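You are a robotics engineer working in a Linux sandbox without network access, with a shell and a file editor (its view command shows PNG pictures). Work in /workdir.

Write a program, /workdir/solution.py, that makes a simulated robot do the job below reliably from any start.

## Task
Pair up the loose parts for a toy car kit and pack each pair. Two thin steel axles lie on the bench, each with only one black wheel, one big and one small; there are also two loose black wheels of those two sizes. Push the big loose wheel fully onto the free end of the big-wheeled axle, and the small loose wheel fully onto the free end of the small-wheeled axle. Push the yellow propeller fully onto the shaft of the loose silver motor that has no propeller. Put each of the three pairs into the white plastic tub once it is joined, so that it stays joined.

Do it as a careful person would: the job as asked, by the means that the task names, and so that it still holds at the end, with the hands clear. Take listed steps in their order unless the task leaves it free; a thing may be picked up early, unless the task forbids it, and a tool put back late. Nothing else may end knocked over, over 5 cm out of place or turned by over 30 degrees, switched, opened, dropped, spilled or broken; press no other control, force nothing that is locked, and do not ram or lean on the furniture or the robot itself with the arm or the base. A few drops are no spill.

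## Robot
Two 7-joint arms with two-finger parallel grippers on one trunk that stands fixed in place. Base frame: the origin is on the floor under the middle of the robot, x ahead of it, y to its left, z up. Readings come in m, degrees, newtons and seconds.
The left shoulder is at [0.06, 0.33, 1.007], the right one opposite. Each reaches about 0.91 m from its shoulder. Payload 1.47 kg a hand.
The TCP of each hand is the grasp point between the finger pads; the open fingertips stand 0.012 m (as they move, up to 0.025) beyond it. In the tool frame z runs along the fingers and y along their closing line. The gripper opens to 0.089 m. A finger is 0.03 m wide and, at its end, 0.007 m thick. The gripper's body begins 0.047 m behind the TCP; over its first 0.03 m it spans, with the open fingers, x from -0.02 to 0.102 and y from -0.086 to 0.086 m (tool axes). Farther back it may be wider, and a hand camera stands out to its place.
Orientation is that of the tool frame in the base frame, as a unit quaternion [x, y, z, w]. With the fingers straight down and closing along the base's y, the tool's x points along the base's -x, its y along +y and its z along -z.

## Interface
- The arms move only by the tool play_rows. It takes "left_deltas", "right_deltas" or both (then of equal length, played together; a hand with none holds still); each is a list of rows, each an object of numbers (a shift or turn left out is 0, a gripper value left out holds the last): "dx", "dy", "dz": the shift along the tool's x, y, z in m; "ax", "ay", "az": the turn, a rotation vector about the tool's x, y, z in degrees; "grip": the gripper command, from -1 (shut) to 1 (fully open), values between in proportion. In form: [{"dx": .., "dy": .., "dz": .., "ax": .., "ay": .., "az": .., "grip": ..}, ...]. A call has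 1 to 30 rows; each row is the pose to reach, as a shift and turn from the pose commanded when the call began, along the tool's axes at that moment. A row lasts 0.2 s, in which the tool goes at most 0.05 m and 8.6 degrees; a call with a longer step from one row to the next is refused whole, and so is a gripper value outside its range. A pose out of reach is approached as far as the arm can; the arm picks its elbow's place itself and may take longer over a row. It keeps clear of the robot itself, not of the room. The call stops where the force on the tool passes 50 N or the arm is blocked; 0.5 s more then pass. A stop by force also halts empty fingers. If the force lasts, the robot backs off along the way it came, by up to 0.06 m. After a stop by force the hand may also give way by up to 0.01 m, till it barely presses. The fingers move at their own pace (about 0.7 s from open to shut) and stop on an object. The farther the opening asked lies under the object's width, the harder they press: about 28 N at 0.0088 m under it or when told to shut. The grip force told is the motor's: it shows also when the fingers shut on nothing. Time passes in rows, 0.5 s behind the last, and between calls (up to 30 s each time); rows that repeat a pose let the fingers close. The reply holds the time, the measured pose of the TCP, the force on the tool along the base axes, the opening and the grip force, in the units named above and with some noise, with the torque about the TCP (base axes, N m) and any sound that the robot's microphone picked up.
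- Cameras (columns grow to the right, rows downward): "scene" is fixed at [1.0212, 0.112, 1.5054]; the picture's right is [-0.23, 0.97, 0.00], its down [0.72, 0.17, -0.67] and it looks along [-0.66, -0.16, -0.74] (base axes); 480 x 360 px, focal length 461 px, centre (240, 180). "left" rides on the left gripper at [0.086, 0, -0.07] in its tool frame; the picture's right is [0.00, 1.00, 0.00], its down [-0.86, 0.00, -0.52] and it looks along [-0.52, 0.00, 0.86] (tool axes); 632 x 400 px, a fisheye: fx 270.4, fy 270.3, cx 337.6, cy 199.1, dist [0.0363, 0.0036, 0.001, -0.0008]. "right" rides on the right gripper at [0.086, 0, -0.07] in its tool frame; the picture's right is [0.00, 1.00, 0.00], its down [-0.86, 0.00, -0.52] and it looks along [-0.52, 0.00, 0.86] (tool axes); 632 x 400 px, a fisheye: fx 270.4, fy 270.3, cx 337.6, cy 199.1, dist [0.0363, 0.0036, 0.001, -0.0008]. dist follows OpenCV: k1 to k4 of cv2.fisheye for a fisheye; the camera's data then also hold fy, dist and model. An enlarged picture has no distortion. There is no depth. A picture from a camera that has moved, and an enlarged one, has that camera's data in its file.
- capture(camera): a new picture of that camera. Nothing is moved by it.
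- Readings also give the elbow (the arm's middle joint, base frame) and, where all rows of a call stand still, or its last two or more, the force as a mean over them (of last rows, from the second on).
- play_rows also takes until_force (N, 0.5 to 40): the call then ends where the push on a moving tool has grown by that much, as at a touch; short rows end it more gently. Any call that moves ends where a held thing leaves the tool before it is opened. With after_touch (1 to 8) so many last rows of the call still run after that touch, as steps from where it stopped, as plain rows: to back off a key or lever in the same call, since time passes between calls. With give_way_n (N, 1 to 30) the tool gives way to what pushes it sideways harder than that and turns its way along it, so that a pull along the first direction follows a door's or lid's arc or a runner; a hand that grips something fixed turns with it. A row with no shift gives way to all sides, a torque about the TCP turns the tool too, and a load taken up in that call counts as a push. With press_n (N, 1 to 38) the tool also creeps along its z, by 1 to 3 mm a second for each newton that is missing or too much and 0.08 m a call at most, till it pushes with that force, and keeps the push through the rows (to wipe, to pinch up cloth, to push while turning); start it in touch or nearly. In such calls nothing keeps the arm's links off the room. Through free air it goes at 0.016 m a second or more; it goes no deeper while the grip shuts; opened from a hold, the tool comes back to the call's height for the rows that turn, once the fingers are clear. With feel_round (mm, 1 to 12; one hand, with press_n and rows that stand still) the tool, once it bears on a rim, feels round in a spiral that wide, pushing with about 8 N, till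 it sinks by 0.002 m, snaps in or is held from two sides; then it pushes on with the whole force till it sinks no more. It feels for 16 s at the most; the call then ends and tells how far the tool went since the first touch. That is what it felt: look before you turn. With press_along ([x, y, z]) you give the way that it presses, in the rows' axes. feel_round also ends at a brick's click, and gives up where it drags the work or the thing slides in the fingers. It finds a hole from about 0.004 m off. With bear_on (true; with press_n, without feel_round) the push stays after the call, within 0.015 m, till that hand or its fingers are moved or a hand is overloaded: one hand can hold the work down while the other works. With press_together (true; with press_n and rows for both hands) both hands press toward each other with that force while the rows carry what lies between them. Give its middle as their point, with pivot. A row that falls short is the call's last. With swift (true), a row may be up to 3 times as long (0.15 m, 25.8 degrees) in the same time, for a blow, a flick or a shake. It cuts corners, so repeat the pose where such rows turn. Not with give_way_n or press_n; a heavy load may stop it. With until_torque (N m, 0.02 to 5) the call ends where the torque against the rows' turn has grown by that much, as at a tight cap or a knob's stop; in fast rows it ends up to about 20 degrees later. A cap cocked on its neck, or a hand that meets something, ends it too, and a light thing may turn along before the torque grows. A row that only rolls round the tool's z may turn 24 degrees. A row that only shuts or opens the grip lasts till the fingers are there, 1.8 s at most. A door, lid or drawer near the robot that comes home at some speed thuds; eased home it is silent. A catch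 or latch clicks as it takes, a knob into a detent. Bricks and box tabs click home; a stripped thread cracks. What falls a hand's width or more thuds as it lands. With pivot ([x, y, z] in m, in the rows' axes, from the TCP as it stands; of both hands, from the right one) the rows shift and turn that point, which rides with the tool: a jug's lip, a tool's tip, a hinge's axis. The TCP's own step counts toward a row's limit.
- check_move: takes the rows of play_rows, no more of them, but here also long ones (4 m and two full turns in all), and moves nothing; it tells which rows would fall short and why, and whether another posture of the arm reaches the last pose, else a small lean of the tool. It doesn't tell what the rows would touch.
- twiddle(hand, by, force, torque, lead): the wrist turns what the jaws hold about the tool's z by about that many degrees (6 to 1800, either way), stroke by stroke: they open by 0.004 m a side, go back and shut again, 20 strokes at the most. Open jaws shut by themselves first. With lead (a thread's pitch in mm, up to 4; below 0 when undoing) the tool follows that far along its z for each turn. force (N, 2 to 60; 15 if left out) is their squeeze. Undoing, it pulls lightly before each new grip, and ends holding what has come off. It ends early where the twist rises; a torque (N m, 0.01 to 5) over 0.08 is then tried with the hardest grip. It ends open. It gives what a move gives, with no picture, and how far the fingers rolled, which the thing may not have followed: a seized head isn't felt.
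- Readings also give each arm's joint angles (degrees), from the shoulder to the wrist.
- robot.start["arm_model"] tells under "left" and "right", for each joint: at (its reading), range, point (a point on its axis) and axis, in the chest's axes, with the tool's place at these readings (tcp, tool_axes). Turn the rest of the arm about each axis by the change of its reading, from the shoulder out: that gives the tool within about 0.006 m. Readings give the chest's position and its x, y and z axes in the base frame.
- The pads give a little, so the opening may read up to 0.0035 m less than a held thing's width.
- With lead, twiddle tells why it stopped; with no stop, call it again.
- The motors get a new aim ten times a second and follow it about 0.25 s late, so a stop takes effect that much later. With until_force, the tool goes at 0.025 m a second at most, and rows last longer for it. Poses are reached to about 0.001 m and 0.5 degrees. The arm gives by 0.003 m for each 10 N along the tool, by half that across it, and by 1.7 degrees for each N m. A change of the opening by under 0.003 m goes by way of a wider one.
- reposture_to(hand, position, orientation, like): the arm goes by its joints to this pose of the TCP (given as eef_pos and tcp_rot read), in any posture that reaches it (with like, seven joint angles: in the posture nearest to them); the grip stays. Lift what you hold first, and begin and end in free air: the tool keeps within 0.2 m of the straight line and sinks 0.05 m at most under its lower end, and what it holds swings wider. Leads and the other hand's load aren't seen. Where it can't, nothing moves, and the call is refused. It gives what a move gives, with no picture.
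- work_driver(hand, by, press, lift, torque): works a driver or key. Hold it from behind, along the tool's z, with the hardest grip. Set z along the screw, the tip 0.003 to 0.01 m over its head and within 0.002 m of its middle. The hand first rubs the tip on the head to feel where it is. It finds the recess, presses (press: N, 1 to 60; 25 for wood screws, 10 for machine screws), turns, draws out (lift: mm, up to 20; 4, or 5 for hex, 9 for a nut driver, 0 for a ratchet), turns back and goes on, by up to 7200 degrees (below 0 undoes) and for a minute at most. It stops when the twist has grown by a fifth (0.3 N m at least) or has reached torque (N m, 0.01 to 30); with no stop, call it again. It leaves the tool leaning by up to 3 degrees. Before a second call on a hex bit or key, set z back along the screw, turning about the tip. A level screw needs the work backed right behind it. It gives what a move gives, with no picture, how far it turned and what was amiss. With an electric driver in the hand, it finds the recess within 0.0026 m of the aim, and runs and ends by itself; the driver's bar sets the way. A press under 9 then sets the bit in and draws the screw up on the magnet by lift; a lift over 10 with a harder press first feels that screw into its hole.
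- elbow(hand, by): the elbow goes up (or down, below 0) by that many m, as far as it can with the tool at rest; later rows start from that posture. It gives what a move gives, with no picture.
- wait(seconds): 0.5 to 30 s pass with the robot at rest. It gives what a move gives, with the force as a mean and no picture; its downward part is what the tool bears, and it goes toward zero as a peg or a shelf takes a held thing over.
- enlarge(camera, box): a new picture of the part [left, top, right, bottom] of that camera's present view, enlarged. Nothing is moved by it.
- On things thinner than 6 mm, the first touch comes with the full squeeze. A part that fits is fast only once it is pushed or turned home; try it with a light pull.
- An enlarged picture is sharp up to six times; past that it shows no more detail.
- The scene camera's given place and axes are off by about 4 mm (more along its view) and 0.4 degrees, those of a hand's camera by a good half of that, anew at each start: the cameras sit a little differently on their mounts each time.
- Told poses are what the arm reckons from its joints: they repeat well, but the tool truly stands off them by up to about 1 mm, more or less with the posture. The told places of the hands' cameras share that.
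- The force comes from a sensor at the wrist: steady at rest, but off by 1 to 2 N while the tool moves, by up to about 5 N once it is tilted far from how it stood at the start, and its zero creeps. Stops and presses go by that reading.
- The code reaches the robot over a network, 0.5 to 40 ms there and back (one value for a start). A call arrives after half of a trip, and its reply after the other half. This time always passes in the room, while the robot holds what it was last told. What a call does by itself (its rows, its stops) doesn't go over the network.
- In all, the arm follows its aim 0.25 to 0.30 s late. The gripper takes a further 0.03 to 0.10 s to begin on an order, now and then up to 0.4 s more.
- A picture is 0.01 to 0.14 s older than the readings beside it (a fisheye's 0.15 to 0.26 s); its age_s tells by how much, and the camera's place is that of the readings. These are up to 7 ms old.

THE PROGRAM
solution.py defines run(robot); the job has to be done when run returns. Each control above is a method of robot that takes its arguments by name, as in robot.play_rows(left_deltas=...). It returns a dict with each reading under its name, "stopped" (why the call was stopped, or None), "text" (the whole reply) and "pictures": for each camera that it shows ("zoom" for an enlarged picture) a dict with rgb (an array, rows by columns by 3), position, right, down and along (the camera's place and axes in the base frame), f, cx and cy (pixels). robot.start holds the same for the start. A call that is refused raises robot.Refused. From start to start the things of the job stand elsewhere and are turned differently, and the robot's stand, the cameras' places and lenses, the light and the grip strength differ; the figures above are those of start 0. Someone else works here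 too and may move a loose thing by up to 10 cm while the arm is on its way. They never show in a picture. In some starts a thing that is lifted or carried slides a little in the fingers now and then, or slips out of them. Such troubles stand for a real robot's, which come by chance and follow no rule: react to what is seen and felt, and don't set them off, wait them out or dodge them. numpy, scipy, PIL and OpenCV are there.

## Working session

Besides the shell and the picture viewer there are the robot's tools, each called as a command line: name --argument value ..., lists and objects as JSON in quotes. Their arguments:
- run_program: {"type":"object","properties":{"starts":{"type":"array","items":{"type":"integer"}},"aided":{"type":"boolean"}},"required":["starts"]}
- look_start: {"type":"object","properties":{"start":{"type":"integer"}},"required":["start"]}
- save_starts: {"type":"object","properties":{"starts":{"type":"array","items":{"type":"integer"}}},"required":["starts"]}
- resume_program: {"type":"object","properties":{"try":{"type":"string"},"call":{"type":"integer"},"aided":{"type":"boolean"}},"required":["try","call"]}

Start 0 reads:
time: 0.0
left_eef_pos: [0.3567, 0.1621, 1.1344]
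left_tcp_rot: [0.0, 1.0, 0.0, 0.0]
left_force: [0.0, 0.0, 0.0]
left_ft_torque: [0.0, 0.0, 0.0]
left_width: 0.0888
left_gripper_force: 0.2
left_joint angles: [75.6, -31.2, -31.6, 112.7, -15.8, 94.4, -133.4]
left_elbow: [0.0582, 0.4469, 1.281]
right_eef_pos: [0.3675, -0.1361, 1.0837]
right_tcp_rot: [0.001, 1.0, 0.0, 0.0]
right_force: [0.0, 0.0, 0.0]
right_ft_torque: [0.0, 0.0, 0.0]
right_width: 0.0888
right_gripper_force: 0.1
right_joint angles: [56.9, -23.9, -19.5, 119.6, -7.8, 83.1, -139.9]
right_elbow: [0.0349, -0.4011, 1.2948]
chest position: [0.0001, 0.0001, 1.0069]
chest axes: [[1.0, 0.0, 0.0], [0.0, 1.0, 0.0], [0.0, 0.0, 1.0]]
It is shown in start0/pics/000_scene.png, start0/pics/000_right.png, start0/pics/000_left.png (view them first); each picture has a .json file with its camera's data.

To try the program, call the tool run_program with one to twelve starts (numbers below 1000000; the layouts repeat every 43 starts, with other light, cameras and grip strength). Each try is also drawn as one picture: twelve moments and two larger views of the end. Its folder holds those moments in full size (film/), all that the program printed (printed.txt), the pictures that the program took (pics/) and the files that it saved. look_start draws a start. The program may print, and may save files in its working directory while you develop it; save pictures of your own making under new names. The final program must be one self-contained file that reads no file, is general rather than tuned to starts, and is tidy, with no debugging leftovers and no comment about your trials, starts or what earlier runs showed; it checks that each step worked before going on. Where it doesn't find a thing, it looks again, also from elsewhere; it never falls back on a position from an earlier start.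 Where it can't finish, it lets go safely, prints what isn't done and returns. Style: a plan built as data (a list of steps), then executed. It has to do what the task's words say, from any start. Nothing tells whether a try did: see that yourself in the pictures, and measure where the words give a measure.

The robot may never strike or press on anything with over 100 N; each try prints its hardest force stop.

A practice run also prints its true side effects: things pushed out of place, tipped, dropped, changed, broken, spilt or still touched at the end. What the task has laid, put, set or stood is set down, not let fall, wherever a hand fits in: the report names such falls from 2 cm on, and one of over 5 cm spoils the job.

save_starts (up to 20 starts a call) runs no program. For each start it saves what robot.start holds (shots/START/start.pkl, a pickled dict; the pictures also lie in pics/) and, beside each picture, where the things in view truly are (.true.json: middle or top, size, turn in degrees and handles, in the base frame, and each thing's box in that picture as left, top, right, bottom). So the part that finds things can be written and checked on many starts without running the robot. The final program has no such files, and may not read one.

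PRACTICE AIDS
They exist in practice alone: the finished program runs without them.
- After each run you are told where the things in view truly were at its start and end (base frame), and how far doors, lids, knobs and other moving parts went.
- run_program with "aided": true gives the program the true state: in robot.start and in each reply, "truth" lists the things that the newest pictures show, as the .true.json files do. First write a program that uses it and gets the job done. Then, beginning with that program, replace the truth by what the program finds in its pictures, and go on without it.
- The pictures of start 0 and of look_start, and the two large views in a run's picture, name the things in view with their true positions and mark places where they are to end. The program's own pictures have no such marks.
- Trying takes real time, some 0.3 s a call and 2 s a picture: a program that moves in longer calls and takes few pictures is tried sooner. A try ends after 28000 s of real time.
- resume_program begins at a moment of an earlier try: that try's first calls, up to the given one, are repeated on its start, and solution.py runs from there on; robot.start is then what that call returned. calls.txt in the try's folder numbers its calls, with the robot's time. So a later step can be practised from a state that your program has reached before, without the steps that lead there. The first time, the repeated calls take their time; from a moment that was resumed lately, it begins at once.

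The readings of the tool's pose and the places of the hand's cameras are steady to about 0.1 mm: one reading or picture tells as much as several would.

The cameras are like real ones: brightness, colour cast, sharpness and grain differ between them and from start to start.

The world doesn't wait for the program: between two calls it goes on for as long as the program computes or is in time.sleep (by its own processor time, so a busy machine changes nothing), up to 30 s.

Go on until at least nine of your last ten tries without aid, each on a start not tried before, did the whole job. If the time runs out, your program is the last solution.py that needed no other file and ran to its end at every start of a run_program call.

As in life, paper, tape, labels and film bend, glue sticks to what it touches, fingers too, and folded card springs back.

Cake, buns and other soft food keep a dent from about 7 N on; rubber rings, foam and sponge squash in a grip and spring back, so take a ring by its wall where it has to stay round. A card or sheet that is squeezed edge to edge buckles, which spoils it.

```bash
cd /workdir; ls -laR . | head -50; for f in start0/pics/*.json; do echo $f; cat $f; echo; done; nproc; free -g; python3 -c "import cv2,numpy,scipy;print(cv2.__version__,numpy.__version__,scipy.__version__)"
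```

```text
.:
total 16
drwxr-xr-x  4 agent agent 4096 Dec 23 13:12 .
drwxr-xr-x 22 root  root  4096 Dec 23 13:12 ..
drwxr-xr-x  2 agent agent 4096 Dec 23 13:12 pics
drwxr-xr-x  3 agent agent 4096 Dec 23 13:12 start0

./pics:
total 8
drwxr-xr-x 2 agent agent 4096 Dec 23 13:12 .
drwxr-xr-x 4 agent agent 4096 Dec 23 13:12 ..

./start0:
total 12
drwxr-xr-x 3 agent agent 4096 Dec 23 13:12 .
drwxr-xr-x 4 agent agent 4096 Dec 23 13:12 ..
drwxr-xr-x 2 agent agent 4096 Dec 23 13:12 pics

./start0/pics:
total 928
drwxr-xr-x 2 agent agent   4096 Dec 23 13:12 .
drwxr-xr-x 3 agent agent   4096 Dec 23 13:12 ..
-rw-r--r-- 1 agent agent    270 Jan  1  1970 000_left.json
-rw-r--r-- 1 agent agent 325149 Jan  1  1970 000_left.png
-rw-r--r-- 1 agent agent    270 Jan  1  1970 000_right.json
-rw-r--r-- 1 agent agent 371886 Jan  1  1970 000_right.png
-rw-r--r-- 1 agent agent    196 Jan  1  1970 000_scene.json
-rw-r--r-- 1 agent agent 226009 Jan  1  1970 000_scene.png
start0/pics/000_left.json
{"position": [0.2713, 0.161, 1.2059], "right": [0.0003, 1.0, -0.0017], "down": [0.8554, 0.0006, 0.5179], "along": [0.5179, -0.0016, -0.8554], "f": 270.4, "cx": 337.6, "cy": 199.1, "fy": 270.3, "dist": [0.0363, 0.0036, 0.001, -0.0008], "model": "fisheye", "age_s": 0.214}
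start0/pics/000_right.json
{"position": [0.2814, -0.136, 1.1529], "right": [0.0027, 1.0, -0.0013], "down": [0.855, -0.0016, 0.5186], "along": [0.5186, -0.0026, -0.855], "f": 270.4, "cx": 337.6, "cy": 199.1, "fy": 270.3, "dist": [0.0363, 0.0036, 0.001, -0.0008], "model": "fisheye", "age_s": 0.228}
start0/pics/000_scene.json
{"position": [1.0212, 0.112, 1.5054], "right": [-0.2325, 0.9726, 0.0], "down": [0.7188, 0.1718, -0.6737], "along": [-0.6552, -0.1566, -0.739], "f": 461.4, "cx": 240.0, "cy": 180.0, "age_s": 0.109}
2
               total        used        free      shared  buff/cache   available
Mem:               3           0           3           0           0           3
Swap:              0           0           0
4.12.0 2.3.5 1.16.1
```

View /workdir/start0/pics/000_scene.png

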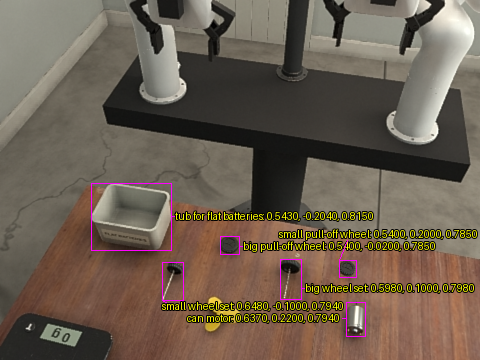

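View /workdir/start0/pics/000_right.png

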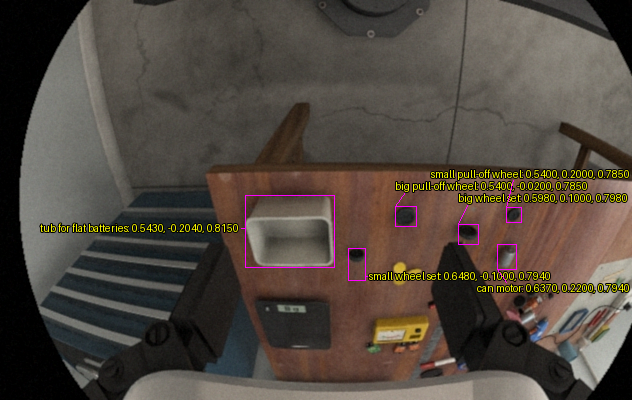

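View /workdir/start0/pics/000_left.png

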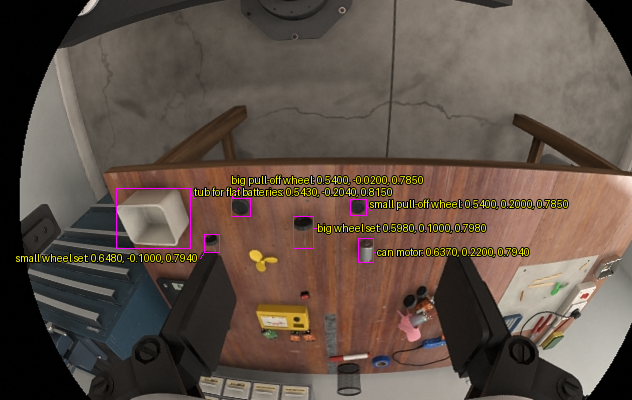

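save_starts --starts '[0,1,2,3,4,5,6,7,8,9,10,11,12,13,14,15,16,17,18,19]'

```text
shots/0: start.pkl, pics/000_scene.true.json, pics/000_right.true.json, pics/000_left.true.json
shots/1: start.pkl, pics/000_scene.true.json, pics/000_right.true.json, pics/000_left.true.json
shots/2: start.pkl, pics/000_scene.true.json, pics/000_right.true.json, pics/000_left.true.json
shots/3: start.pkl, pics/000_scene.true.json, pics/000_right.true.json, pics/000_left.true.json
shots/4: start.pkl, pics/000_scene.true.json, pics/000_right.true.json, pics/000_left.true.json
shots/5: start.pkl, pics/000_scene.true.json, pics/000_right.true.json, pics/000_left.true.json
shots/6: start.pkl, pics/000_scene.true.json, pics/000_right.true.json, pics/000_left.true.json
shots/7: start.pkl, pics/000_scene.true.json, pics/000_right.true.json, pics/000_left.true.json
shots/8: start.pkl, pics/000_scene.true.json, pics/000_right.true.json, pics/000_left.true.json
shots/9: start.pkl, pics/000_scene.true.json, pics/000_right.true.json, pics/000_left.true.json
shots/10: start.pkl, pics/000_scene.true.json, pics/000_right.true.json, pics/000_left.true.json
shots/11: start.pkl, pics/000_scene.true.json, pics/000_right.true.json, pics/000_left.true.json
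shots/12: start.pkl, pics/000_scene.true.json, pics/000_right.true.json, pics/000_left.true.json
shots/13: start.pkl, pics/000_scene.true.json, pics/000_right.true.json, pics/000_left.true.json
shots/14: start.pkl, pics/000_scene.true.json, pics/000_right.true.json, pics/000_left.true.json
shots/15: start.pkl, pics/000_scene.true.json, pics/000_right.true.json, pics/000_left.true.json
shots/16: start.pkl, pics/000_scene.true.json, pics/000_right.true.json, pics/000_left.true.json
shots/17: start.pkl, pics/000_scene.true.json, pics/000_right.true.json, pics/000_left.true.json
shots/18: start.pkl, pics/000_scene.true.json, pics/000_right.true.json, pics/000_left.true.json
shots/19: start.pkl, pics/000_scene.true.json, pics/000_right.true.json, pics/000_left.true.json
```

save_starts --starts '[20,21,22,23,24,25,26,27,28,29,30,31,32,33,34,35,36,37,38,39]'

```text
shots/20: start.pkl, pics/000_scene.true.json, pics/000_right.true.json, pics/000_left.true.json
shots/21: start.pkl, pics/000_scene.true.json, pics/000_right.true.json, pics/000_left.true.json
shots/22: start.pkl, pics/000_scene.true.json, pics/000_right.true.json, pics/000_left.true.json
shots/23: start.pkl, pics/000_scene.true.json, pics/000_right.true.json, pics/000_left.true.json
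shots/24: start.pkl, pics/000_scene.true.json, pics/000_right.true.json, pics/000_left.true.json
shots/25: start.pkl, pics/000_scene.true.json, pics/000_right.true.json, pics/000_left.true.json
shots/26: start.pkl, pics/000_scene.true.json, pics/000_right.true.json, pics/000_left.true.json
shots/27: start.pkl, pics/000_scene.true.json, pics/000_right.true.json, pics/000_left.true.json
shots/28: start.pkl, pics/000_scene.true.json, pics/000_right.true.json, pics/000_left.true.json
shots/29: start.pkl, pics/000_scene.true.json, pics/000_right.true.json, pics/000_left.true.json
shots/30: start.pkl, pics/000_scene.true.json, pics/000_right.true.json, pics/000_left.true.json
shots/31: start.pkl, pics/000_scene.true.json, pics/000_right.true.json, pics/000_left.true.json
shots/32: start.pkl, pics/000_scene.true.json, pics/000_right.true.json, pics/000_left.true.json
shots/33: start.pkl, pics/000_scene.true.json, pics/000_right.true.json, pics/000_left.true.json
shots/34: start.pkl, pics/000_scene.true.json, pics/000_right.true.json, pics/000_left.true.json
shots/35: start.pkl, pics/000_scene.true.json, pics/000_right.true.json, pics/000_left.true.json
shots/36: start.pkl, pics/000_scene.true.json, pics/000_right.true.json, pics/000_left.true.json
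shots/37: start.pkl, pics/000_scene.true.json, pics/000_right.true.json, pics/000_left.true.json
shots/38: start.pkl, pics/000_scene.true.json, pics/000_right.true.json, pics/000_left.true.json
shots/39: start.pkl, pics/000_scene.true.json, pics/000_right.true.json, pics/000_left.true.json
```

save_starts --starts '[40,41,42]'

```text
shots/40: start.pkl, pics/000_scene.true.json, pics/000_right.true.json, pics/000_left.true.json
shots/41: start.pkl, pics/000_scene.true.json, pics/000_right.true.json, pics/000_left.true.json
shots/42: start.pkl, pics/000_scene.true.json, pics/000_right.true.json, pics/000_left.true.json
```

```bash
cd /workdir; ls -R shots/0; cat shots/0/pics/000_left.true.json; echo; python3 -c "
import pickle
s=pickle.load(open('shots/0/start.pkl','rb'))
for k,v in s.items():
    if k=='pictures':
        for c,p in v.items(): print(c,{a:(b if a!='rgb' else b.shape) for a,b in p.items()})
    else: print(k,v)
"
```

```text
shots/0:
pics
start.pkl

shots/0/pics:
000_left.json
000_left.png
000_left.true.json
000_right.json
000_right.png
000_right.true.json
000_scene.json
000_scene.png
000_scene.true.json
{"time_s": 0.0, "things": [{"name": "big wheel set", "centre": [0.598, 0.1, 0.798], "size": [0.036, 0.036, 0.069], "yaw": -90.0, "tilt": 90, "foot_top_z": [0.78, 0.816], "box": [293, 216, 313, 248]}, {"name": "tub for flat batteries", "centre": [0.543, -0.204, 0.815], "size": [0.12, 0.09, 0.07], "yaw": 92.0, "tilt": 0, "foot_top_z": [0.78, 0.85], "box": [116, 188, 190, 248]}, {"name": "small wheel set", "centre": [0.648, -0.1, 0.794], "size": [0.029, 0.029, 0.069], "yaw": -90.0, "tilt": 90, "foot_top_z": [0.78, 0.809], "box": [204, 234, 219, 252]}, {"name": "can motor", "centre": [0.637, 0.22, 0.794], "size": [0.028, 0.028, 0.057], "yaw": -90.0, "tilt":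 90, "foot_top_z": [0.778, 0.809], "box": [358, 238, 373, 262]}, {"name": "big pull-off wheel", "centre": [0.54, -0.02, 0.785], "size": [0.036, 0.036, 0.01], "yaw": -90.0, "tilt": 0, "foot_top_z": [0.78, 0.79], "box": [231, 198, 250, 216]}, {"name": "small pull-off wheel", "centre": [0.54, 0.2, 0.785], "size": [0.029, 0.029, 0.01], "yaw": -90.0, "tilt": 0, "foot_top_z": [0.78, 0.79], "box": [350, 199, 366, 215]}]}
stopped None
text time: 0.0
left_eef_pos: [0.3567, 0.1621, 1.1344]
left_tcp_rot: [0.0, 1.0, 0.0, 0.0]
left_force: [0.0, 0.0, 0.0]
left_ft_torque: [0.0, 0.0, 0.0]
left_width: 0.0888
left_gripper_force: 0.2
left_joint angles: [75.6, -31.2, -31.6, 112.7, -15.8, 94.4, -133.4]
left_elbow: [0.0582, 0.4469, 1.281]
right_eef_pos: [0.3675, -0.1361, 1.0837]
right_tcp_rot: [0.001, 1.0, 0.0, 0.0]
right_force: [0.0, 0.0, 0.0]
right_ft_torque: [0.0, 0.0, 0.0]
right_width: 0.0888
right_gripper_force: 0.1
right_joint angles: [56.9, -23.9, -19.5, 119.6, -7.8, 83.1, -139.9]
right_elbow: [0.0349, -0.4011, 1.2948]
chest position: [0.0001, 0.0001, 1.0069]
chest axes: [[1.0, 0.0, 0.0], [0.0, 1.0, 0.0], [0.0, 0.0, 1.0]]
time 0.0
left_eef_pos [0.3567, 0.1621, 1.1344]
left_tcp_rot [0.0, 1.0, 0.0, 0.0]
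left_force [0.0, 0.0, 0.0]
left_ft_torque [0.0, 0.0, 0.0]
left_width 0.0888
left_gripper_force 0.2
left_joint angles [75.6, -31.2, -31.6, 112.7, -15.8, 94.4, -133.4]
left_elbow [0.0582, 0.4469, 1.281]
right_eef_pos [0.3675, -0.1361, 1.0837]
right_tcp_rot [0.001, 1.0, 0.0, 0.0]
right_force [0.0, 0.0, 0.0]
right_ft_torque [0.0, 0.0, 0.0]
right_width 0.0888
right_gripper_force 0.1
right_joint angles [56.9, -23.9, -19.5, 119.6, -7.8, 83.1, -139.9]
right_elbow [0.0349, -0.4011, 1.2948]
chest position [0.0001, 0.0001, 1.0069]
chest axes [[1.0, 0.0, 0.0], [0.0, 1.0, 0.0], [0.0, 0.0, 1.0]]
scene {'position': array([1.0212, 0.112 , 1.5054]), 'right': array([-0.2325,  0.9726,  0.    ]), 'down': array([ 0.7188,  0.1718, -0.6737]), 'along': array([-0.6552, -0.1566, -0.739 ]), 'f': 461.4, 'cx': 240.0, 'cy': 180.0, 'age_s': 0.109, 'rgb': (360, 480, 3)}
right {'position': array([ 0.2814, -0.136 ,  1.1529]), 'right': array([ 0.0027,  1.    , -0.0013]), 'down': array([ 0.855 , -0.0016,  0.5186]), 'along': array([ 0.5186, -0.0026, -0.855 ]), 'f': 270.4, 'cx': 337.6, 'cy': 199.1, 'fy': 270.3, 'dist': array([ 0.0363,  0.0036,  0.001 , -0.0008]), 'model': 'fisheye', 'age_s': 0.228, 'rgb': (400, 632, 3)}
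left {'position': array([0.2713, 0.161 , 1.2059]), 'right': array([ 3.0e-04,  1.0e+00, -1.7e-03]), 'down': array([8.554e-01, 6.000e-04, 5.179e-01]), 'along': array([ 0.5179, -0.0016, -0.8554]), 'f': 270.4, 'cx': 337.6, 'cy': 199.1, 'fy': 270.3, 'dist': array([ 0.0363,  0.0036,  0.001 , -0.0008]), 'model': 'fisheye', 'age_s': 0.214, 'rgb': (400, 632, 3)}
arm_model {'left': {'at': [75.62, -31.2, -31.62, 112.75, -15.78, 94.4, -133.36], 'range': [[-175.0, 175.0], [-116.0, 118.0], [-175.0, 175.0], [-3.0, 181.0], [-175.0, 175.0], [-95.0, 178.0], [-175.0, 175.0]], 'point': [[0.06, 0.33, 0.0], [0.06, 0.33, 0.0], [0.0223, 0.477, 0.2506], [0.0585, 0.4468, 0.2738], [0.3045, 0.2173, 0.3742], [0.3045, 0.2173, 0.3742], [0.3566, 0.162, 0.2772]], 'axis': [[0.0, 0.0, -1.0], [0.9687, 0.2483, 0.0], [0.1286, -0.5018, -0.8554], [0.7135, 0.6459, -0.2716], [-0.685, 0.7246, -0.0761], [0.7267, 0.6869, -0.0005], [0.0008, 0.0, 1.0]], 'slides': [False, False, False, False, False, False, False], 'tcp': [0.3565, 0.1621, 0.1274], 'tool_axes': [[-1.0, -0.0005, 0.0008], [-0.0005, 1.0, 0.0], [-0.0008, 0.0, -1.0]]}, 'right': {'at': [56.93, -23.86, -19.49, 119.56, -7.81, 83.11, -139.95], 'range': [[-175.0, 175.0], [-116.0, 118.0], [-175.0, 175.0], [-3.0, 181.0], [-175.0, 175.0], [-95.0, 178.0], [-175.0, 175.0]], 'point': [[0.06, -0.33, 0.0], [0.06, -0.33, 0.0], [-0.0047, -0.4293, 0.268], [0.0347, -0.401, 0.288], [0.3092, -0.1849, 0.3233], [0.3092, -0.1849, 0.3233], [0.3675, -0.136, 0.2263]], 'axis': [[0.0, 0.0, 1.0], [-0.838, 0.5457, 0.0], [-0.2207, -0.339, 0.9145], [-0.6235, 0.7701, 0.135], [0.7613, 0.6373, -0.1195], [-0.6419, 0.7668, 0.0001], [0.0003, 0.0004, -1.0]], 'slides': [False, False, False, False, False, False, False], 'tcp': [0.3676, -0.136, 0.0765], 'tool_axes': [[-1.0, 0.0021, -0.0003], [0.0021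, 1.0, 0.0004], [0.0003, 0.0004, -1.0]]}}
```

```bash
cd /workdir; cat > summ.py <<'E'
import json,glob,pickle
for s in range(43):
    th={}
    for c in ['scene','left','right']:
        for t in json.load(open(f'shots/{s}/pics/000_{c}.true.json'))['things']: th[t['name']]=t
    ab={'big wheel set':'BS','small wheel set':'SS','big pull-off wheel':'bw','small pull-off wheel':'sw','can motor':'M','tub for flat batteries':'T'}
    o=[]
    for n in ab:
        t=th.get(n)
        if t is None: o.append(ab[n]+' none'); continue
        c=t['centre']
        if ab[n] in('bw','sw'): o.append(f"{ab[n]} {c[0]*1000:.0f},{c[1]*1000:.0f}")
        elif ab[n]=='T': o.append(f"T {c[0]*1000:.0f},{c[1]*1000:.0f} y{t['yaw']:.0f} {[round(x*1000) for x in t['size']]} z{t['foot_top_z'][0]}")
        else: o.append(f"{ab[n]} {c[0]*1000:.0f},{c[1]*1000:.0f} y{t['yaw']:.0f} {t['size'][0]*1000:.0f}x{t['size'][2]*1000:.0f}")
    print(s,'|'.join(o),[n for n in th if n not in ab] or '')
E
python3 summ.py
```

```text
0 BS 598,100 y-90 36x69|SS 648,-100 y-90 29x69|bw 540,-20|sw 540,200|M 637,220 y-90 28x57|T 543,-204 y92 [120, 90, 70] z0.78 
1 BS 598,100 y-90 36x69|SS 647,-100 y-90 29x69|bw 540,-20|sw 540,200|M 637,220 y-90 28x57|T 583,-255 y-126 [120, 90, 70] z0.78 
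2 BS 598,150 y-90 36x69|SS 647,-50 y-90 29x69|bw 540,30|sw 540,250|M 637,270 y-90 28x57|T 606,-212 y156 [120, 90, 70] z0.78 
3 BS 648,150 y-90 36x69|SS 697,-50 y-90 29x69|bw 590,30|sw none|M 687,270 y-90 28x57|T 723,-225 y76 [120, 90, 70] z0.78 
4 BS 598,100 y-90 36x69|SS 647,-100 y-90 29x69|bw 540,-20|sw 540,200|M 637,220 y-90 28x57|T 542,-256 y-19 [120, 90, 70] z0.78 
5 BS 648,100 y-90 36x69|SS 697,-100 y-90 29x69|bw 590,-20|sw 590,200|M 687,220 y-90 28x57|T 719,-220 y80 [120, 90, 70] z0.78 
6 BS 548,100 y-90 36x69|SS 597,-100 y-90 29x69|bw 490,-20|sw 490,200|M 587,220 y-90 28x57|T 605,-296 y111 [120, 90, 70] z0.78 
7 BS 598,50 y-90 36x69|SS 647,-150 y-90 29x69|bw 540,-70|sw 540,150|M 637,170 y-90 28x57|T 563,-247 y-173 [120, 90, 70] z0.78 
8 BS 598,50 y-90 36x69|SS 647,-150 y-90 29x69|bw 540,-70|sw 540,150|M 637,170 y-90 28x57|T 580,-316 y42 [120, 90, 70] z0.78 
9 BS 598,50 y-90 36x69|SS 647,-150 y-90 29x69|bw 540,-70|sw 540,150|M 637,170 y-90 28x57|T 624,-261 y-121 [120, 90, 70] z0.78 ['yellow propeller']
10 BS 548,50 y-90 36x69|SS 597,-150 y-90 29x69|bw 490,-70|sw 490,150|M 587,170 y-90 28x57|T 611,-305 y99 [120, 90, 70] z0.78 
11 BS 648,100 y-90 36x69|SS 697,-100 y-90 29x69|bw 590,-20|sw 590,200|M 687,220 y-90 28x57|T 671,-270 y44 [120, 90, 70] z0.78 
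12 BS 598,100 y-90 36x69|SS 647,-100 y-90 29x69|bw 540,-20|sw 540,200|M 637,220 y-90 28x57|T 666,-261 y154 [120, 90, 70] z0.78 
13 BS 548,100 y-90 36x69|SS 598,-100 y-90 29x69|bw 490,-20|sw 490,200|M 587,220 y-90 28x57|T 471,-186 y6 [120, 90, 70] z0.78 ['yellow propeller', 'kitchen scale tare button']
14 BS 648,150 y-90 36x69|SS 697,-50 y-90 29x69|bw 590,30|sw 590,250|M 687,270 y-90 28x57|T 608,-182 y144 [120, 90, 70] z0.78 
15 BS 548,150 y-90 36x69|SS 598,-50 y-90 29x69|bw 490,30|sw 490,250|M 587,270 y-90 28x57|T 569,-236 y-147 [120, 90, 70] z0.78 ['yellow propeller']
16 BS 598,150 y-90 36x69|SS 647,-50 y-90 29x69|bw 540,30|sw 540,250|M 637,270 y-90 28x57|T 615,-246 y138 [120, 90, 70] z0.78 ['yellow propeller']
17 BS 598,100 y-90 36x69|SS 647,-100 y-90 29x69|bw 540,-20|sw 540,200|M 637,220 y-90 28x57|T 552,-259 y-121 [120, 90, 70] z0.78 ['yellow propeller']
18 BS 648,100 y-90 36x69|SS 698,-100 y-90 29x69|bw 590,-20|sw 590,200|M 687,220 y-90 28x57|T 696,-215 y-110 [120, 90, 70] z0.78 
19 BS 598,50 y-90 36x69|SS 647,-150 y-90 29x69|bw 540,-70|sw 540,150|M 637,170 y-90 28x57|T 659,-322 y-6 [120, 90, 70] z0.78 ['yellow propeller']
20 BS 598,100 y-90 36x69|SS 648,-100 y-90 29x69|bw 540,-20|sw 540,200|M 637,220 y-90 28x57|T 686,-239 y-96 [120, 90, 70] z0.78 ['yellow propeller']
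21 BS 598,100 y-90 36x69|SS 647,-100 y-90 29x69|bw 540,-20|sw 540,200|M 637,220 y-90 28x57|T 597,-253 y-164 [120, 90, 70] z0.78 
22 BS 648,100 y-90 36x69|SS 697,-100 y-90 29x69|bw 590,-20|sw 590,200|M 687,220 y-90 28x57|T 693,-225 y-97 [120, 90, 70] z0.78 
23 BS 598,100 y-90 36x69|SS 648,-100 y-90 29x69|bw none|sw 540,200|M 637,220 y-90 28x57|T 664,-275 y151 [120, 90, 70] z0.78 
24 BS 598,50 y-90 36x69|SS 647,-150 y-90 29x69|bw 540,-70|sw 540,150|M 637,170 y-90 28x57|T 668,-288 y87 [120, 90, 70] z0.78 
25 BS 598,100 y-90 36x69|SS 647,-100 y-90 29x69|bw 540,-20|sw 540,200|M 637,220 y-90 28x57|T 567,-215 y20 [120, 90, 70] z0.78 
26 BS 598,50 y-90 36x69|SS 647,-150 y-90 29x69|bw 540,-70|sw 540,150|M 637,170 y-90 28x57|T 664,-338 y-173 [120, 90, 70] z0.78 ['yellow propeller']
27 BS 598,150 y-90 36x69|SS 647,-50 y-90 29x69|bw 540,30|sw 540,250|M 637,270 y-90 28x57|T 610,-213 y-95 [120, 90, 70] z0.78 
28 BS 548,100 y-90 36x69|SS 597,-100 y-90 29x69|bw 490,-20|sw 490,200|M 587,220 y-90 28x57|T 498,-277 y-85 [120, 90, 70] z0.78 ['yellow propeller', 'kitchen scale tare button']
29 BS 598,50 y-90 36x69|SS 647,-150 y-90 29x69|bw 540,-70|sw 540,150|M 637,170 y-90 28x57|T 560,-257 y-40 [120, 90, 70] z0.78 
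30 BS 548,100 y-90 36x69|SS 597,-100 y-90 29x69|bw 490,-20|sw 490,200|M 587,220 y-90 28x57|T 481,-245 y-156 [120, 90, 70] z0.78 ['yellow propeller']
31 BS 598,50 y-90 36x69|SS 647,-150 y-90 29x69|bw 540,-70|sw 540,150|M 637,170 y-90 28x57|T 646,-284 y172 [120, 90, 70] z0.78 
32 BS 598,100 y-90 36x69|SS 647,-100 y-90 29x69|bw 540,-20|sw 540,200|M 637,220 y-90 28x57|T 638,-289 y131 [120, 90, 70] z0.78 ['yellow propeller']
33 BS 598,50 y-90 36x69|SS 647,-150 y-90 29x69|bw 540,-70|sw 540,150|M 637,170 y-90 28x57|T 638,-300 y96 [120, 90, 70] z0.78 ['yellow propeller']
34 BS 598,150 y-90 36x69|SS 647,-50 y-90 29x69|bw 540,30|sw 540,250|M 637,270 y-90 28x57|T 670,-239 y-165 [120, 90, 70] z0.78 
35 BS 548,100 y-90 36x69|SS 597,-100 y-90 29x69|bw 490,-20|sw 490,200|M 587,220 y-90 28x57|T 582,-264 y163 [120, 90, 70] z0.78 ['yellow propeller']
36 BS 598,100 y-90 36x69|SS 647,-100 y-90 29x69|bw 540,-20|sw 540,200|M 637,220 y-90 28x57|T 663,-249 y79 [120, 90, 70] z0.78 
37 BS 598,150 y-90 36x69|SS 648,-50 y-90 29x69|bw 540,30|sw 540,250|M 637,270 y-90 28x57|T 598,-219 y75 [120, 90, 70] z0.78 
38 BS 598,100 y-90 36x69|SS 647,-100 y-90 29x69|bw 540,-20|sw 540,200|M 637,220 y-90 28x57|T 576,-218 y142 [120, 90, 70] z0.78 
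39 BS 648,100 y-90 36x69|SS 697,-100 y-90 29x69|bw 590,-20|sw 590,200|M 687,220 y-90 28x57|T 647,-285 y-56 [120, 90, 70] z0.78 
40 BS 598,150 y-90 36x69|SS 647,-50 y-90 29x69|bw 540,30|sw 540,250|M 637,270 y-90 28x57|T 598,-221 y33 [120, 90, 70] z0.78 
41 BS 648,150 y-90 36x69|SS 697,-50 y-90 29x69|bw 590,30|sw 590,250|M 687,270 y-90 28x57|T 568,-140 y-138 [120, 90, 70] z0.78 
42 BS 598,100 y-90 36x69|SS 647,-100 y-90 29x69|bw 540,-20|sw 540,200|M 637,220 y-90 28x57|T 535,-171 y-74 [120, 90, 70] z0.78 
```

```bash
cd /workdir; mkdir -p tmp; python3 -c "
import pickle,numpy as np,cv2
ims=[]
for s in range(1,13):
    st=pickle.load(open(f'shots/{s}/start.pkl','rb'))
    ims.append(st['pictures']['scene']['rgb'])
m=np.vstack([np.hstack(ims[i*4:i*4+4]) for i in range(3)])
cv2.imwrite('tmp/m.png',m[...,::-1])
"
```

```text
(no output)
```

View /workdir/tmp/m.png

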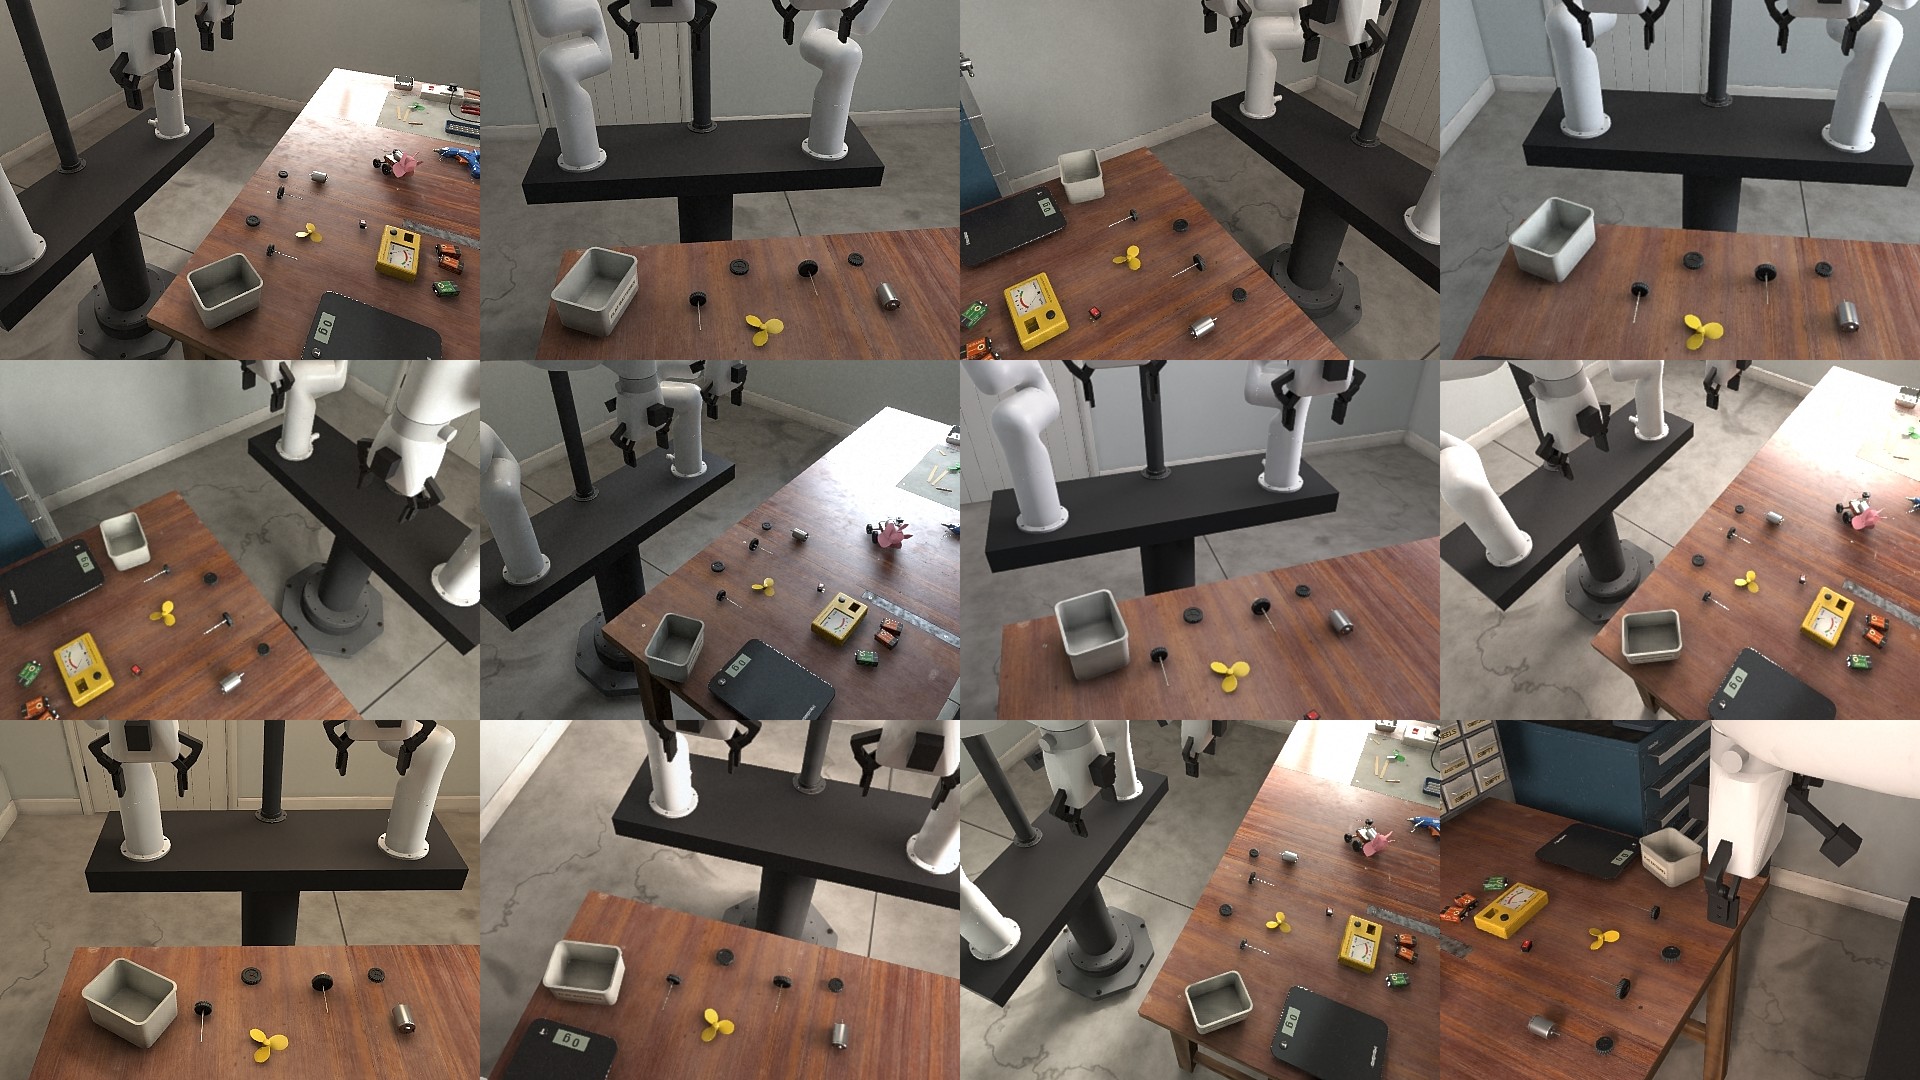

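```bash
cd /workdir; grep -ho '{"name": "yellow propeller"[^}]*}' shots/*/pics/*.true.json | head -20; cat > base.py <<'E'
import numpy as np, cv2
from scipy.spatial.transform import Rotation as Rot, Slerp
DOWN=Rot.from_quat([0,1,0,0]).as_matrix()
def rz(d): return Rot.from_euler('z',d,degrees=True).as_matrix()
def ry(d): return Rot.from_euler('y',d,degrees=True).as_matrix()
def rx(d): return Rot.from_euler('x',d,degrees=True).as_matrix()
class Bot:
    def __init__(s,robot):
        s.r=robot; s.last=robot.start
        s.cmd={h:s.pose(h) for h in('left','right')}
    def pose(s,h):
        return np.array(s.last[h+'_eef_pos']),Rot.from_quat(s.last[h+'_tcp_rot']).as_matrix()
    def row(s,h,p,R,grip=None):
        p0,R0=s.cmd[h]
        d=R0.T@(p-p0); a=Rot.from_matrix(R0.T@R).as_rotvec(degrees=True)
        r=dict(zip(['dx','dy','dz','ax','ay','az'],map(float,[*d,*a])))
        if grip is not None: r['grip']=grip
        return r
    def move(s,goals,step=0.04,turn=8,grip=None,hold=0,**kw):
        n=1
        for h,(p,R) in goals.items():
            p0,R0=s.cmd[h]
            n=max(n,int(np.ceil(np.linalg.norm(np.array(p)-p0)/step)),int(np.ceil(np.degrees(Rot.from_matrix(R0.T@R).magnitude())/turn)))
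        paths={}
        for h,(p,R) in goals.items():
            p0,R0=s.cmd[h]; v=Rot.from_matrix(R0.T@R).as_rotvec()
            paths[h]=[(p0+(np.array(p)-p0)*(i/n),R0@Rot.from_rotvec(v*i/n).as_matrix()) for i in list(range(1,n+1))+[n]*hold]
        for i in range(0,n+hold,30):
            s.last=s.r.play_rows(**{h+'_deltas':[s.row(h,*q,grip) for q in paths[h][i:i+30]] for h in goals},**kw)
            if s.last['stopped']:
                print('STOP',s.last['stopped'])
                for h in goals: s.cmd[h]=s.pose(h)
                return s.last
            for h in goals: s.cmd[h]=paths[h][i:i+30][-1]
        return s.last
    def grip(s,h,g,n=1):
        s.last=s.r.play_rows(**{h+'_deltas':[{'grip':g}]*n}); return s.last
E
cat base.py > solution.py; cat >> solution.py <<'E'
import pickle
def proj(c,P):
    d=np.array(P)-c['position']; x,y,z=d@c['right'],d@c['down'],d@c['along']
    if c.get('model')=='fisheye':
        r=np.hypot(x,y); t=np.arctan2(r,z); k=c['dist']; td=t*(1+k[0]*t**2+k[1]*t**4+k[2]*t**6+k[3]*t**8)
        return np.array([c['cx']+c['f']*td*x/r,c['cy']+c['fy']*td*y/r])
    return np.array([c['cx']+c['f']*x/z,c['cy']+c['f']*y/z])
def run(robot):
    b=Bot(robot); out={}
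    print(robot.start.get('truth'))
    for name,h,P in [('BS','left',[.598,.1,.798]),('sw','left',[.54,.2,.785]),('M','left',[.637,.22,.794]),('P','left',[.665,0.0,.79])]:
        b.move({h:(np.array(P)+[0.02,0,0.07],DOWN)})
        r=robot.capture(camera=h); c=r['pictures'][h]; out[name]=c
        u,v=proj(c,P)
        z=robot.enlarge(camera=h,box=[int(u-80),int(v-80),int(u+80),int(v+80)])
        out[name+'z']=z['pictures']['zoom']
        if name=='BS':
            print(b.last['text'],b.last['pictures'].keys());print(r['text']);print(z['text'])
        print({k:(x if k!='rgb' else x.shape) for k,x in z['pictures']['zoom'].items()})
        print(r['truth'])
    pickle.dump(out,open('out.pkl','wb'))
E
```

```text
{"name": "yellow propeller", "centre": [0.632, 0.005, 0.785], "size": [0.058, 0.062, 0.01], "yaw": -90.0, "tilt": 0, "foot_top_z": [0.78, 0.79], "box": [237, 240, 267, 265]}
{"name": "yellow propeller", "centre": [0.632, 0.005, 0.785], "size": [0.058, 0.062, 0.01], "yaw": -90.0, "tilt": 0, "foot_top_z": [0.78, 0.79], "box": [433, 226, 465, 254]}
{"name": "yellow propeller", "centre": [0.632, 0.005, 0.785], "size": [0.058, 0.062, 0.01], "yaw": -90.0, "tilt": 0, "foot_top_z": [0.78, 0.79], "box": [212, 311, 252, 347]}
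{"name": "yellow propeller", "centre": [0.632, 0.055, 0.785], "size": [0.058, 0.062, 0.01], "yaw": -90.0, "tilt": 0, "foot_top_z": [0.78, 0.79], "box": [207, 218, 240, 240]}
{"name": "yellow propeller", "centre": [0.632, 0.055, 0.785], "size": [0.058, 0.062, 0.01], "yaw": -90.0, "tilt": 0, "foot_top_z": [0.78, 0.79], "box": [400, 230, 428, 257]}
{"name": "yellow propeller", "centre": [0.632, 0.055, 0.785], "size": [0.058, 0.062, 0.01], "yaw": -90.0, "tilt": 0, "foot_top_z": [0.78, 0.79], "box": [236, 280, 269, 313]}
{"name": "yellow propeller", "centre": [0.682, 0.055, 0.785], "size": [0.058, 0.062, 0.01], "yaw": -90.0, "tilt": 0, "foot_top_z": [0.78, 0.79], "box": [233, 255, 263, 280]}
{"name": "yellow propeller", "centre": [0.682, 0.055, 0.785], "size": [0.058, 0.062, 0.01], "yaw": -90.0, "tilt": 0, "foot_top_z": [0.78, 0.79], "box": [411, 244, 438, 267]}
{"name": "yellow propeller", "centre": [0.682, 0.055, 0.785], "size": [0.058, 0.062, 0.01], "yaw": -90.0, "tilt": 0, "foot_top_z": [0.78, 0.79], "box": [223, 276, 256, 302]}
{"name": "yellow propeller", "centre": [0.682, 0.005, 0.785], "size": [0.058, 0.062, 0.01], "yaw": -90.0, "tilt": 0, "foot_top_z": [0.78, 0.79], "box": [239, 262, 268, 285]}
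{"name": "yellow propeller", "centre": [0.682, 0.005, 0.785], "size": [0.058, 0.062, 0.01], "yaw": -90.0, "tilt": 0, "foot_top_z": [0.78, 0.79], "box": [422, 242, 438, 267]}
{"name": "yellow propeller", "centre": [0.682, 0.005, 0.785], "size": [0.058, 0.062, 0.01], "yaw": -90.0, "tilt": 0, "foot_top_z": [0.78, 0.79], "box": [245, 312, 281, 349]}
{"name": "yellow propeller", "centre": [0.682, -0.045, 0.785], "size": [0.058, 0.062, 0.01], "yaw": -90.0, "tilt": 0, "foot_top_z": [0.78, 0.79], "box": [188, 228, 210, 252]}
{"name": "yellow propeller", "centre": [0.682, -0.045, 0.785], "size": [0.058, 0.062, 0.01], "yaw": -90.0, "tilt": 0, "foot_top_z": [0.78, 0.79], "box": [409, 250, 440, 276]}
{"name": "yellow propeller", "centre": [0.682, -0.045, 0.785], "size": [0.058, 0.062, 0.01], "yaw": -90.0, "tilt": 0, "foot_top_z": [0.78, 0.79], "box": [256, 268, 287, 297]}
{"name": "yellow propeller", "centre": [0.682, 0.005, 0.785], "size": [0.058, 0.062, 0.01], "yaw": -90.0, "tilt": 0, "foot_top_z": [0.78, 0.79], "box": [248, 262, 278, 284]}
{"name": "yellow propeller", "centre": [0.682, 0.005, 0.785], "size": [0.058, 0.062, 0.01], "yaw": -90.0, "tilt": 0, "foot_top_z": [0.78, 0.79], "box": [404, 238, 436, 266]}
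{"name": "yellow propeller", "centre": [0.682, 0.005, 0.785], "size": [0.058, 0.062, 0.01], "yaw": -90.0, "tilt": 0, "foot_top_z": [0.78, 0.79], "box": [264, 226, 292, 249]}
{"name": "yellow propeller", "centre": [0.682, -0.045, 0.785], "size": [0.058, 0.062, 0.01], "yaw": -90.0, "tilt": 0, "foot_top_z": [0.78, 0.79], "box": [236, 241, 264, 263]}
{"name": "yellow propeller", "centre": [0.682, -0.045, 0.785], "size": [0.058, 0.062, 0.01], "yaw": -90.0, "tilt": 0, "foot_top_z": [0.78, 0.79], "box": [399, 240, 428, 266]}
```

run_program --starts '[0]' --aided true

```text
start 0: the program ran to its end; ended at 9 s after 12 calls; force stops 0; side effects: none; picture: runs/004_start0/film.png
truly, at the start (base frame, m): big wheel set middle [0.598, 0.1, 0.798], turned -90.0 degrees; tub for flat batteries middle [0.543, -0.204, 0.815], turned 92.0 degrees; small wheel set middle [0.648, -0.1, 0.794], turned -90.0 degrees; can motor middle [0.637, 0.22, 0.794], turned -90.0 degrees; big pull-off wheel middle [0.54, -0.02, 0.785], turned -90.0 degrees; small pull-off wheel middle [0.54, 0.2, 0.785], turned -90.0 degrees
truly, at the end (base frame, m): big wheel set middle [0.598, 0.1, 0.798], turned -90.0 degrees; tub for flat batteries middle [0.543, -0.204, 0.815], turned 92.0 degrees; small wheel set middle [0.648, -0.1, 0.794], turned -90.0 degrees; can motor middle [0.637, 0.22, 0.794], turned -90.0 degrees; yellow propeller middle [0.682, 0.005, 0.785], turned -90.0 degrees; red switch rocker middle [0.79, 0.085, 0.793], turned to -12.0 degrees (shut -12.0, open 12.0); red rocker switch middle [0.791, 0.085, 0.787], turned -75.0 degrees; big pull-off wheel middle [0.54, -0.02, 0.785], turned -90.0 degrees; battery test key middle [0.86, 0.06, 0.811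], slid to -0.0 (shut 0.0, open 0.003); battery tester middle [0.88, 0.02, 0.795], turned -90.0 degrees; small pull-off wheel middle [0.54, 0.2, 0.785], turned -90.0 degrees; kitchen scale middle [0.865, -0.235, 0.789], turned -90.0 degrees; old block battery middle [0.979, -0.037, 0.788], turned -59.0 degrees; kitchen scale tare button middle [0.779, -0.29, 0.799], slid to -0.0 (shut 0.0, open 0.002); block battery middle [0.988, 0.038, 0.788], turned -98.0 degrees; block battery middle [0.981, 0.079, 0.788], turned -76.0 degrees
truly, parts that move: pink car propeller turns from 0 (shut) to 360 (open) degrees: -0 at the start, -0 to -0 on the way, -0 at the end; rear car wheels turns from 0 (shut) to 360 (open) degrees: -0.1 at the start, -0.1 to -0.1 on the way, -0.1 at the end; front car wheels turns from 0 (shut) to 360 (open) degrees: -0.1 at the start, -0.1 to -0.1 on the way, -0.1 at the end; red switch rocker turns from -12 (shut) to 12 (open) degrees: -12 at the start, -12 to -12 on the way, -12 at the end; battery test key slides from 0 (shut) to 3 (open) mm: -0 at the start, -0 to -0 on the way, -0 at the end; kitchen scale tare button slides from 0 (shut) to 2 (open) mm: -0 at the start, -0 to -0 on the way, -0 at the end
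ig wheel set', 'centre': [0.598, 0.1, 0.798], 'size': [0.036, 0.036, 0.069], 'yaw': -90.0, 'tilt': 90, 'foot_top_z': [0.78, 0.816]}, {'name': 'tub for flat batteries', 'centre': [0.543, -0.204, 0.815], 'size': [0.12, 0.09, 0.07], 'yaw': 92.0, 'tilt': 0, 'foot_top_z': [0.78, 0.85]}, {'name': 'small wheel set', 'centre': [0.648, -0.1, 0.794], 'size': [0.029, 0.029, 0.069], 'yaw': -90.0, 'tilt': 90, 'foot_top_z': [0.78, 0.809]}, {'name': 'can motor', 'centre': [0.637, 0.22, 0.794], 'size': [0.028, 0.028, 0.057], 'yaw': -90.0, 'tilt': 90, 'foot_top_z': [0.778, 0.809]}, {'name': 'yellow propeller', 'centre': [0.682, 0.005, 0.785], 'size': [0.058, 0.062, 0.01], 'yaw': -90.0, 'tilt': 0, 'foot_top_z': [0.78, 0.79]}, {'name': 'red switch rocker', 'centre': [0.79, 0.085, 0.793], 'handles': [[0.791, 0.081, 0.796], [0.789, 0.09, 0.794]], 'moves': 'turns', 'axis': [0.97, 0.26, 0.0], 'pivot': [0.79, 0.085, 0.793], 'now': -12.0, 'shut_open': [-12.0, 12.0]}, {'name': 'red rocker switch', 'centre': [0.791, 0.085, 0.787], 'size': [0.021, 0.018, 0.013], 'yaw': -75.0, 'tilt': 0, 'foot_top_z': [0.78, 0.793]}, {'name': 'big pull-off wheel', 'centre': [0.54, -0.02, 0.785], 'size': [0.036, 0.036, 0.01], 'yaw': -90.0, 'tilt': 0, 'foot_top_z': [0.78, 0.79]}, {'name': 'battery test key', 'centre': [0.86, 0.06, 0.811], 'handles': [[0.86, 0.06, 0.816]], 'moves': 'slides', 'axis': [0.0, 0.0, -1.0], 'now': -0.0, 'shut_open': [0.0, 0.003]}, {'name': 'battery tester', 'centre': [0.88, 0.02, 0.795], 'size': [0.13, 0.08, 0.03], 'yaw': -90.0, 'tilt': 0, 'foot_top_z': [0.78, 0.81]}, {'name': 'small pull-off wheel', 'centre': [0.54, 0.2, 0.785], 'size': [0.029, 0.029, 0.01], 'yaw': -90.0, 'tilt': 0, 'foot_top_z': [0.78, 0.79]}, {'name': 'kitchen scale', 'centre': [0.865, -0.235, 0.789], 'size': [0.17, 0.22,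 0.018], 'yaw': -90.0, 'tilt': 0, 'foot_top_z': [0.78, 0.798]}, {'name': 'old block battery', 'centre': [0.979, -0.037, 0.788], 'size': [0.026, 0.017, 0.048], 'yaw': -59.0, 'tilt': 90, 'foot_top_z': [0.78, 0.797]}, {'name': 'kitchen scale tare button', 'centre': [0.779, -0.29, 0.799], 'handles': [[0.779, -0.29, 0.801]], 'moves': 'slides', 'axis': [0.0, 0.0, -1.0], 'now': -0.0, 'shut_open': [0.0, 0.002]}, {'name': 'block battery', 'centre': [0.988, 0.038, 0.788], 'size': [0.026, 0.017, 0.048], 'yaw': -98.0, 'tilt': 90, 'foot_top_z': [0.78, 0.797]}, {'name': 'block battery', 'centre': [0.981, 0.079, 0.788], 'size': [0.026, 0.017, 0.048], 'yaw': -76.0, 'tilt': 90, 'foot_top_z': [0.78, 0.797]}]
```

```bash
cd /workdir; ls runs/004_start0 runs/004_start0/*/; cut -c1-400 runs/004_start0/printed.txt | grep -v "^\[{"; cat runs/004_start0/calls.txt | cut -c1-200
```

```text
runs/004_start0:
calls.txt
film
film.png
out.pkl
pics
printed.txt
solution.py

runs/004_start0/film/:
00_0s.png
01_0s.png
02_0s.png
03_6s.png
04_6s.png
05_6s.png
06_6s.png
07_6s.png
08_6s.png
09_9s.png
10_9s.png
11_9s.png

runs/004_start0/pics/:
000_left.json
000_left.png
000_right.json
000_right.png
000_scene.json
000_scene.png
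002_left.json
002_left.png
003_zoom.json
003_zoom.png
005_left.json
005_left.png
006_zoom.json
006_zoom.png
009_left.json
009_left.png
010_zoom.json
010_zoom.png
012_left.json
012_left.png
013_zoom.json
013_zoom.png
time: 2.6
left_eef_pos: [0.6179, 0.1007, 0.8674]
left_tcp_rot: [0.0, 1.0, 0.001, -0.002]
left_force: [-0.2, -0.7, 0.0]
left_ft_torque: [0.07, -0.03, 0.0]
left_width: 0.0888
left_gripper_force: 0.1
left_joint angles: [53.5, 38.1, -40.5, 89.7, 26.8, 62.4, -173.7]
left_elbow: [0.2141, 0.18, 1.2128]
right_eef_pos: [0.3673, -0.1362, 1.0836]
right_tcp_rot: [0.001, 1.0, 0.0, 0.0]
right_force: [0.2, 0.2, -0.3]
right_ft_torque: [-0.03, 0.03, 0.0]
right_width: 0.0888
right_gripper_force: 0.1
right_joint angles: [56.9, -23.9, -19.5, 119.6, -7.8, 83.1, -139.9]
right_elbow: [0.0349, -0.4011, 1.2948]
left joints allow a turn about the tool's z of: [10.0, -360.0]
chest position: [0.0, 0.0001, 1.0069]
chest axes: [[1.0, 0.0, 0.0001], [0.0, 1.0, 0.0], [-0.0001, 0.0, 1.0]] dict_keys([])
taken
3.65 times; it has an f, cx and cy of its own
{'position': array([0.5328, 0.0995, 0.9385]), 'right': array([-2.e-04,  1.e+00,  5.e-04]), 'down': array([ 8.566e-01, -1.000e-04,  5.160e-01]), 'along': array([ 5.160e-01,  6.000e-04, -8.566e-01]), 'f': 987.3, 'cx': 314.3, 'cy': 438.9, 'age_s': 0.219, 'rgb': (632, 632, 3)}
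{'position': array([0.4749, 0.1983, 0.9262]), 'right': array([-2.0e-04,  1.0e+00, -1.8e-03]), 'down': array([0.8555, 0.0011, 0.5179]), 'along': array([ 0.5179, -0.0014, -0.8555]), 'f': 986.6, 'cx': 305.9, 'cy': 443.1, 'age_s': 0.211, 'rgb': (632, 632, 3)}
{'position': array([0.5721, 0.219 , 0.9355]), 'right': array([-2.0e-04,  1.0e+00, -1.7e-03]), 'down': array([0.8557, 0.0011, 0.5175]), 'along': array([ 0.5175, -0.0013, -0.8557]), 'f': 986.6, 'cx': 310.0, 'cy': 442.8, 'age_s': 0.22, 'rgb': (632, 632, 3)}
{'position': array([ 5.999e-01, -9.000e-04,  9.316e-01]), 'right': array([-2.0e-04,  1.0e+00, -2.2e-03]), 'down': array([0.8553, 0.0013, 0.5181]), 'along': array([ 0.5181, -0.0018, -0.8553]), 'f': 986.6, 'cx': 310.0, 'cy': 442.8, 'age_s': 0.215, 'rgb': (632, 632, 3)}
1 2.6 s play_rows
2 2.6 s capture
3 2.6 s enlarge
4 4.6 s play_rows
5 4.7 s capture
6 4.7 s enlarge
7 6.0 s play_rows
8 6.1 s capture
9 6.1 s enlarge
10 8.7 s play_rows
11 8.7 s capture
12 8.7 s enlarge
```

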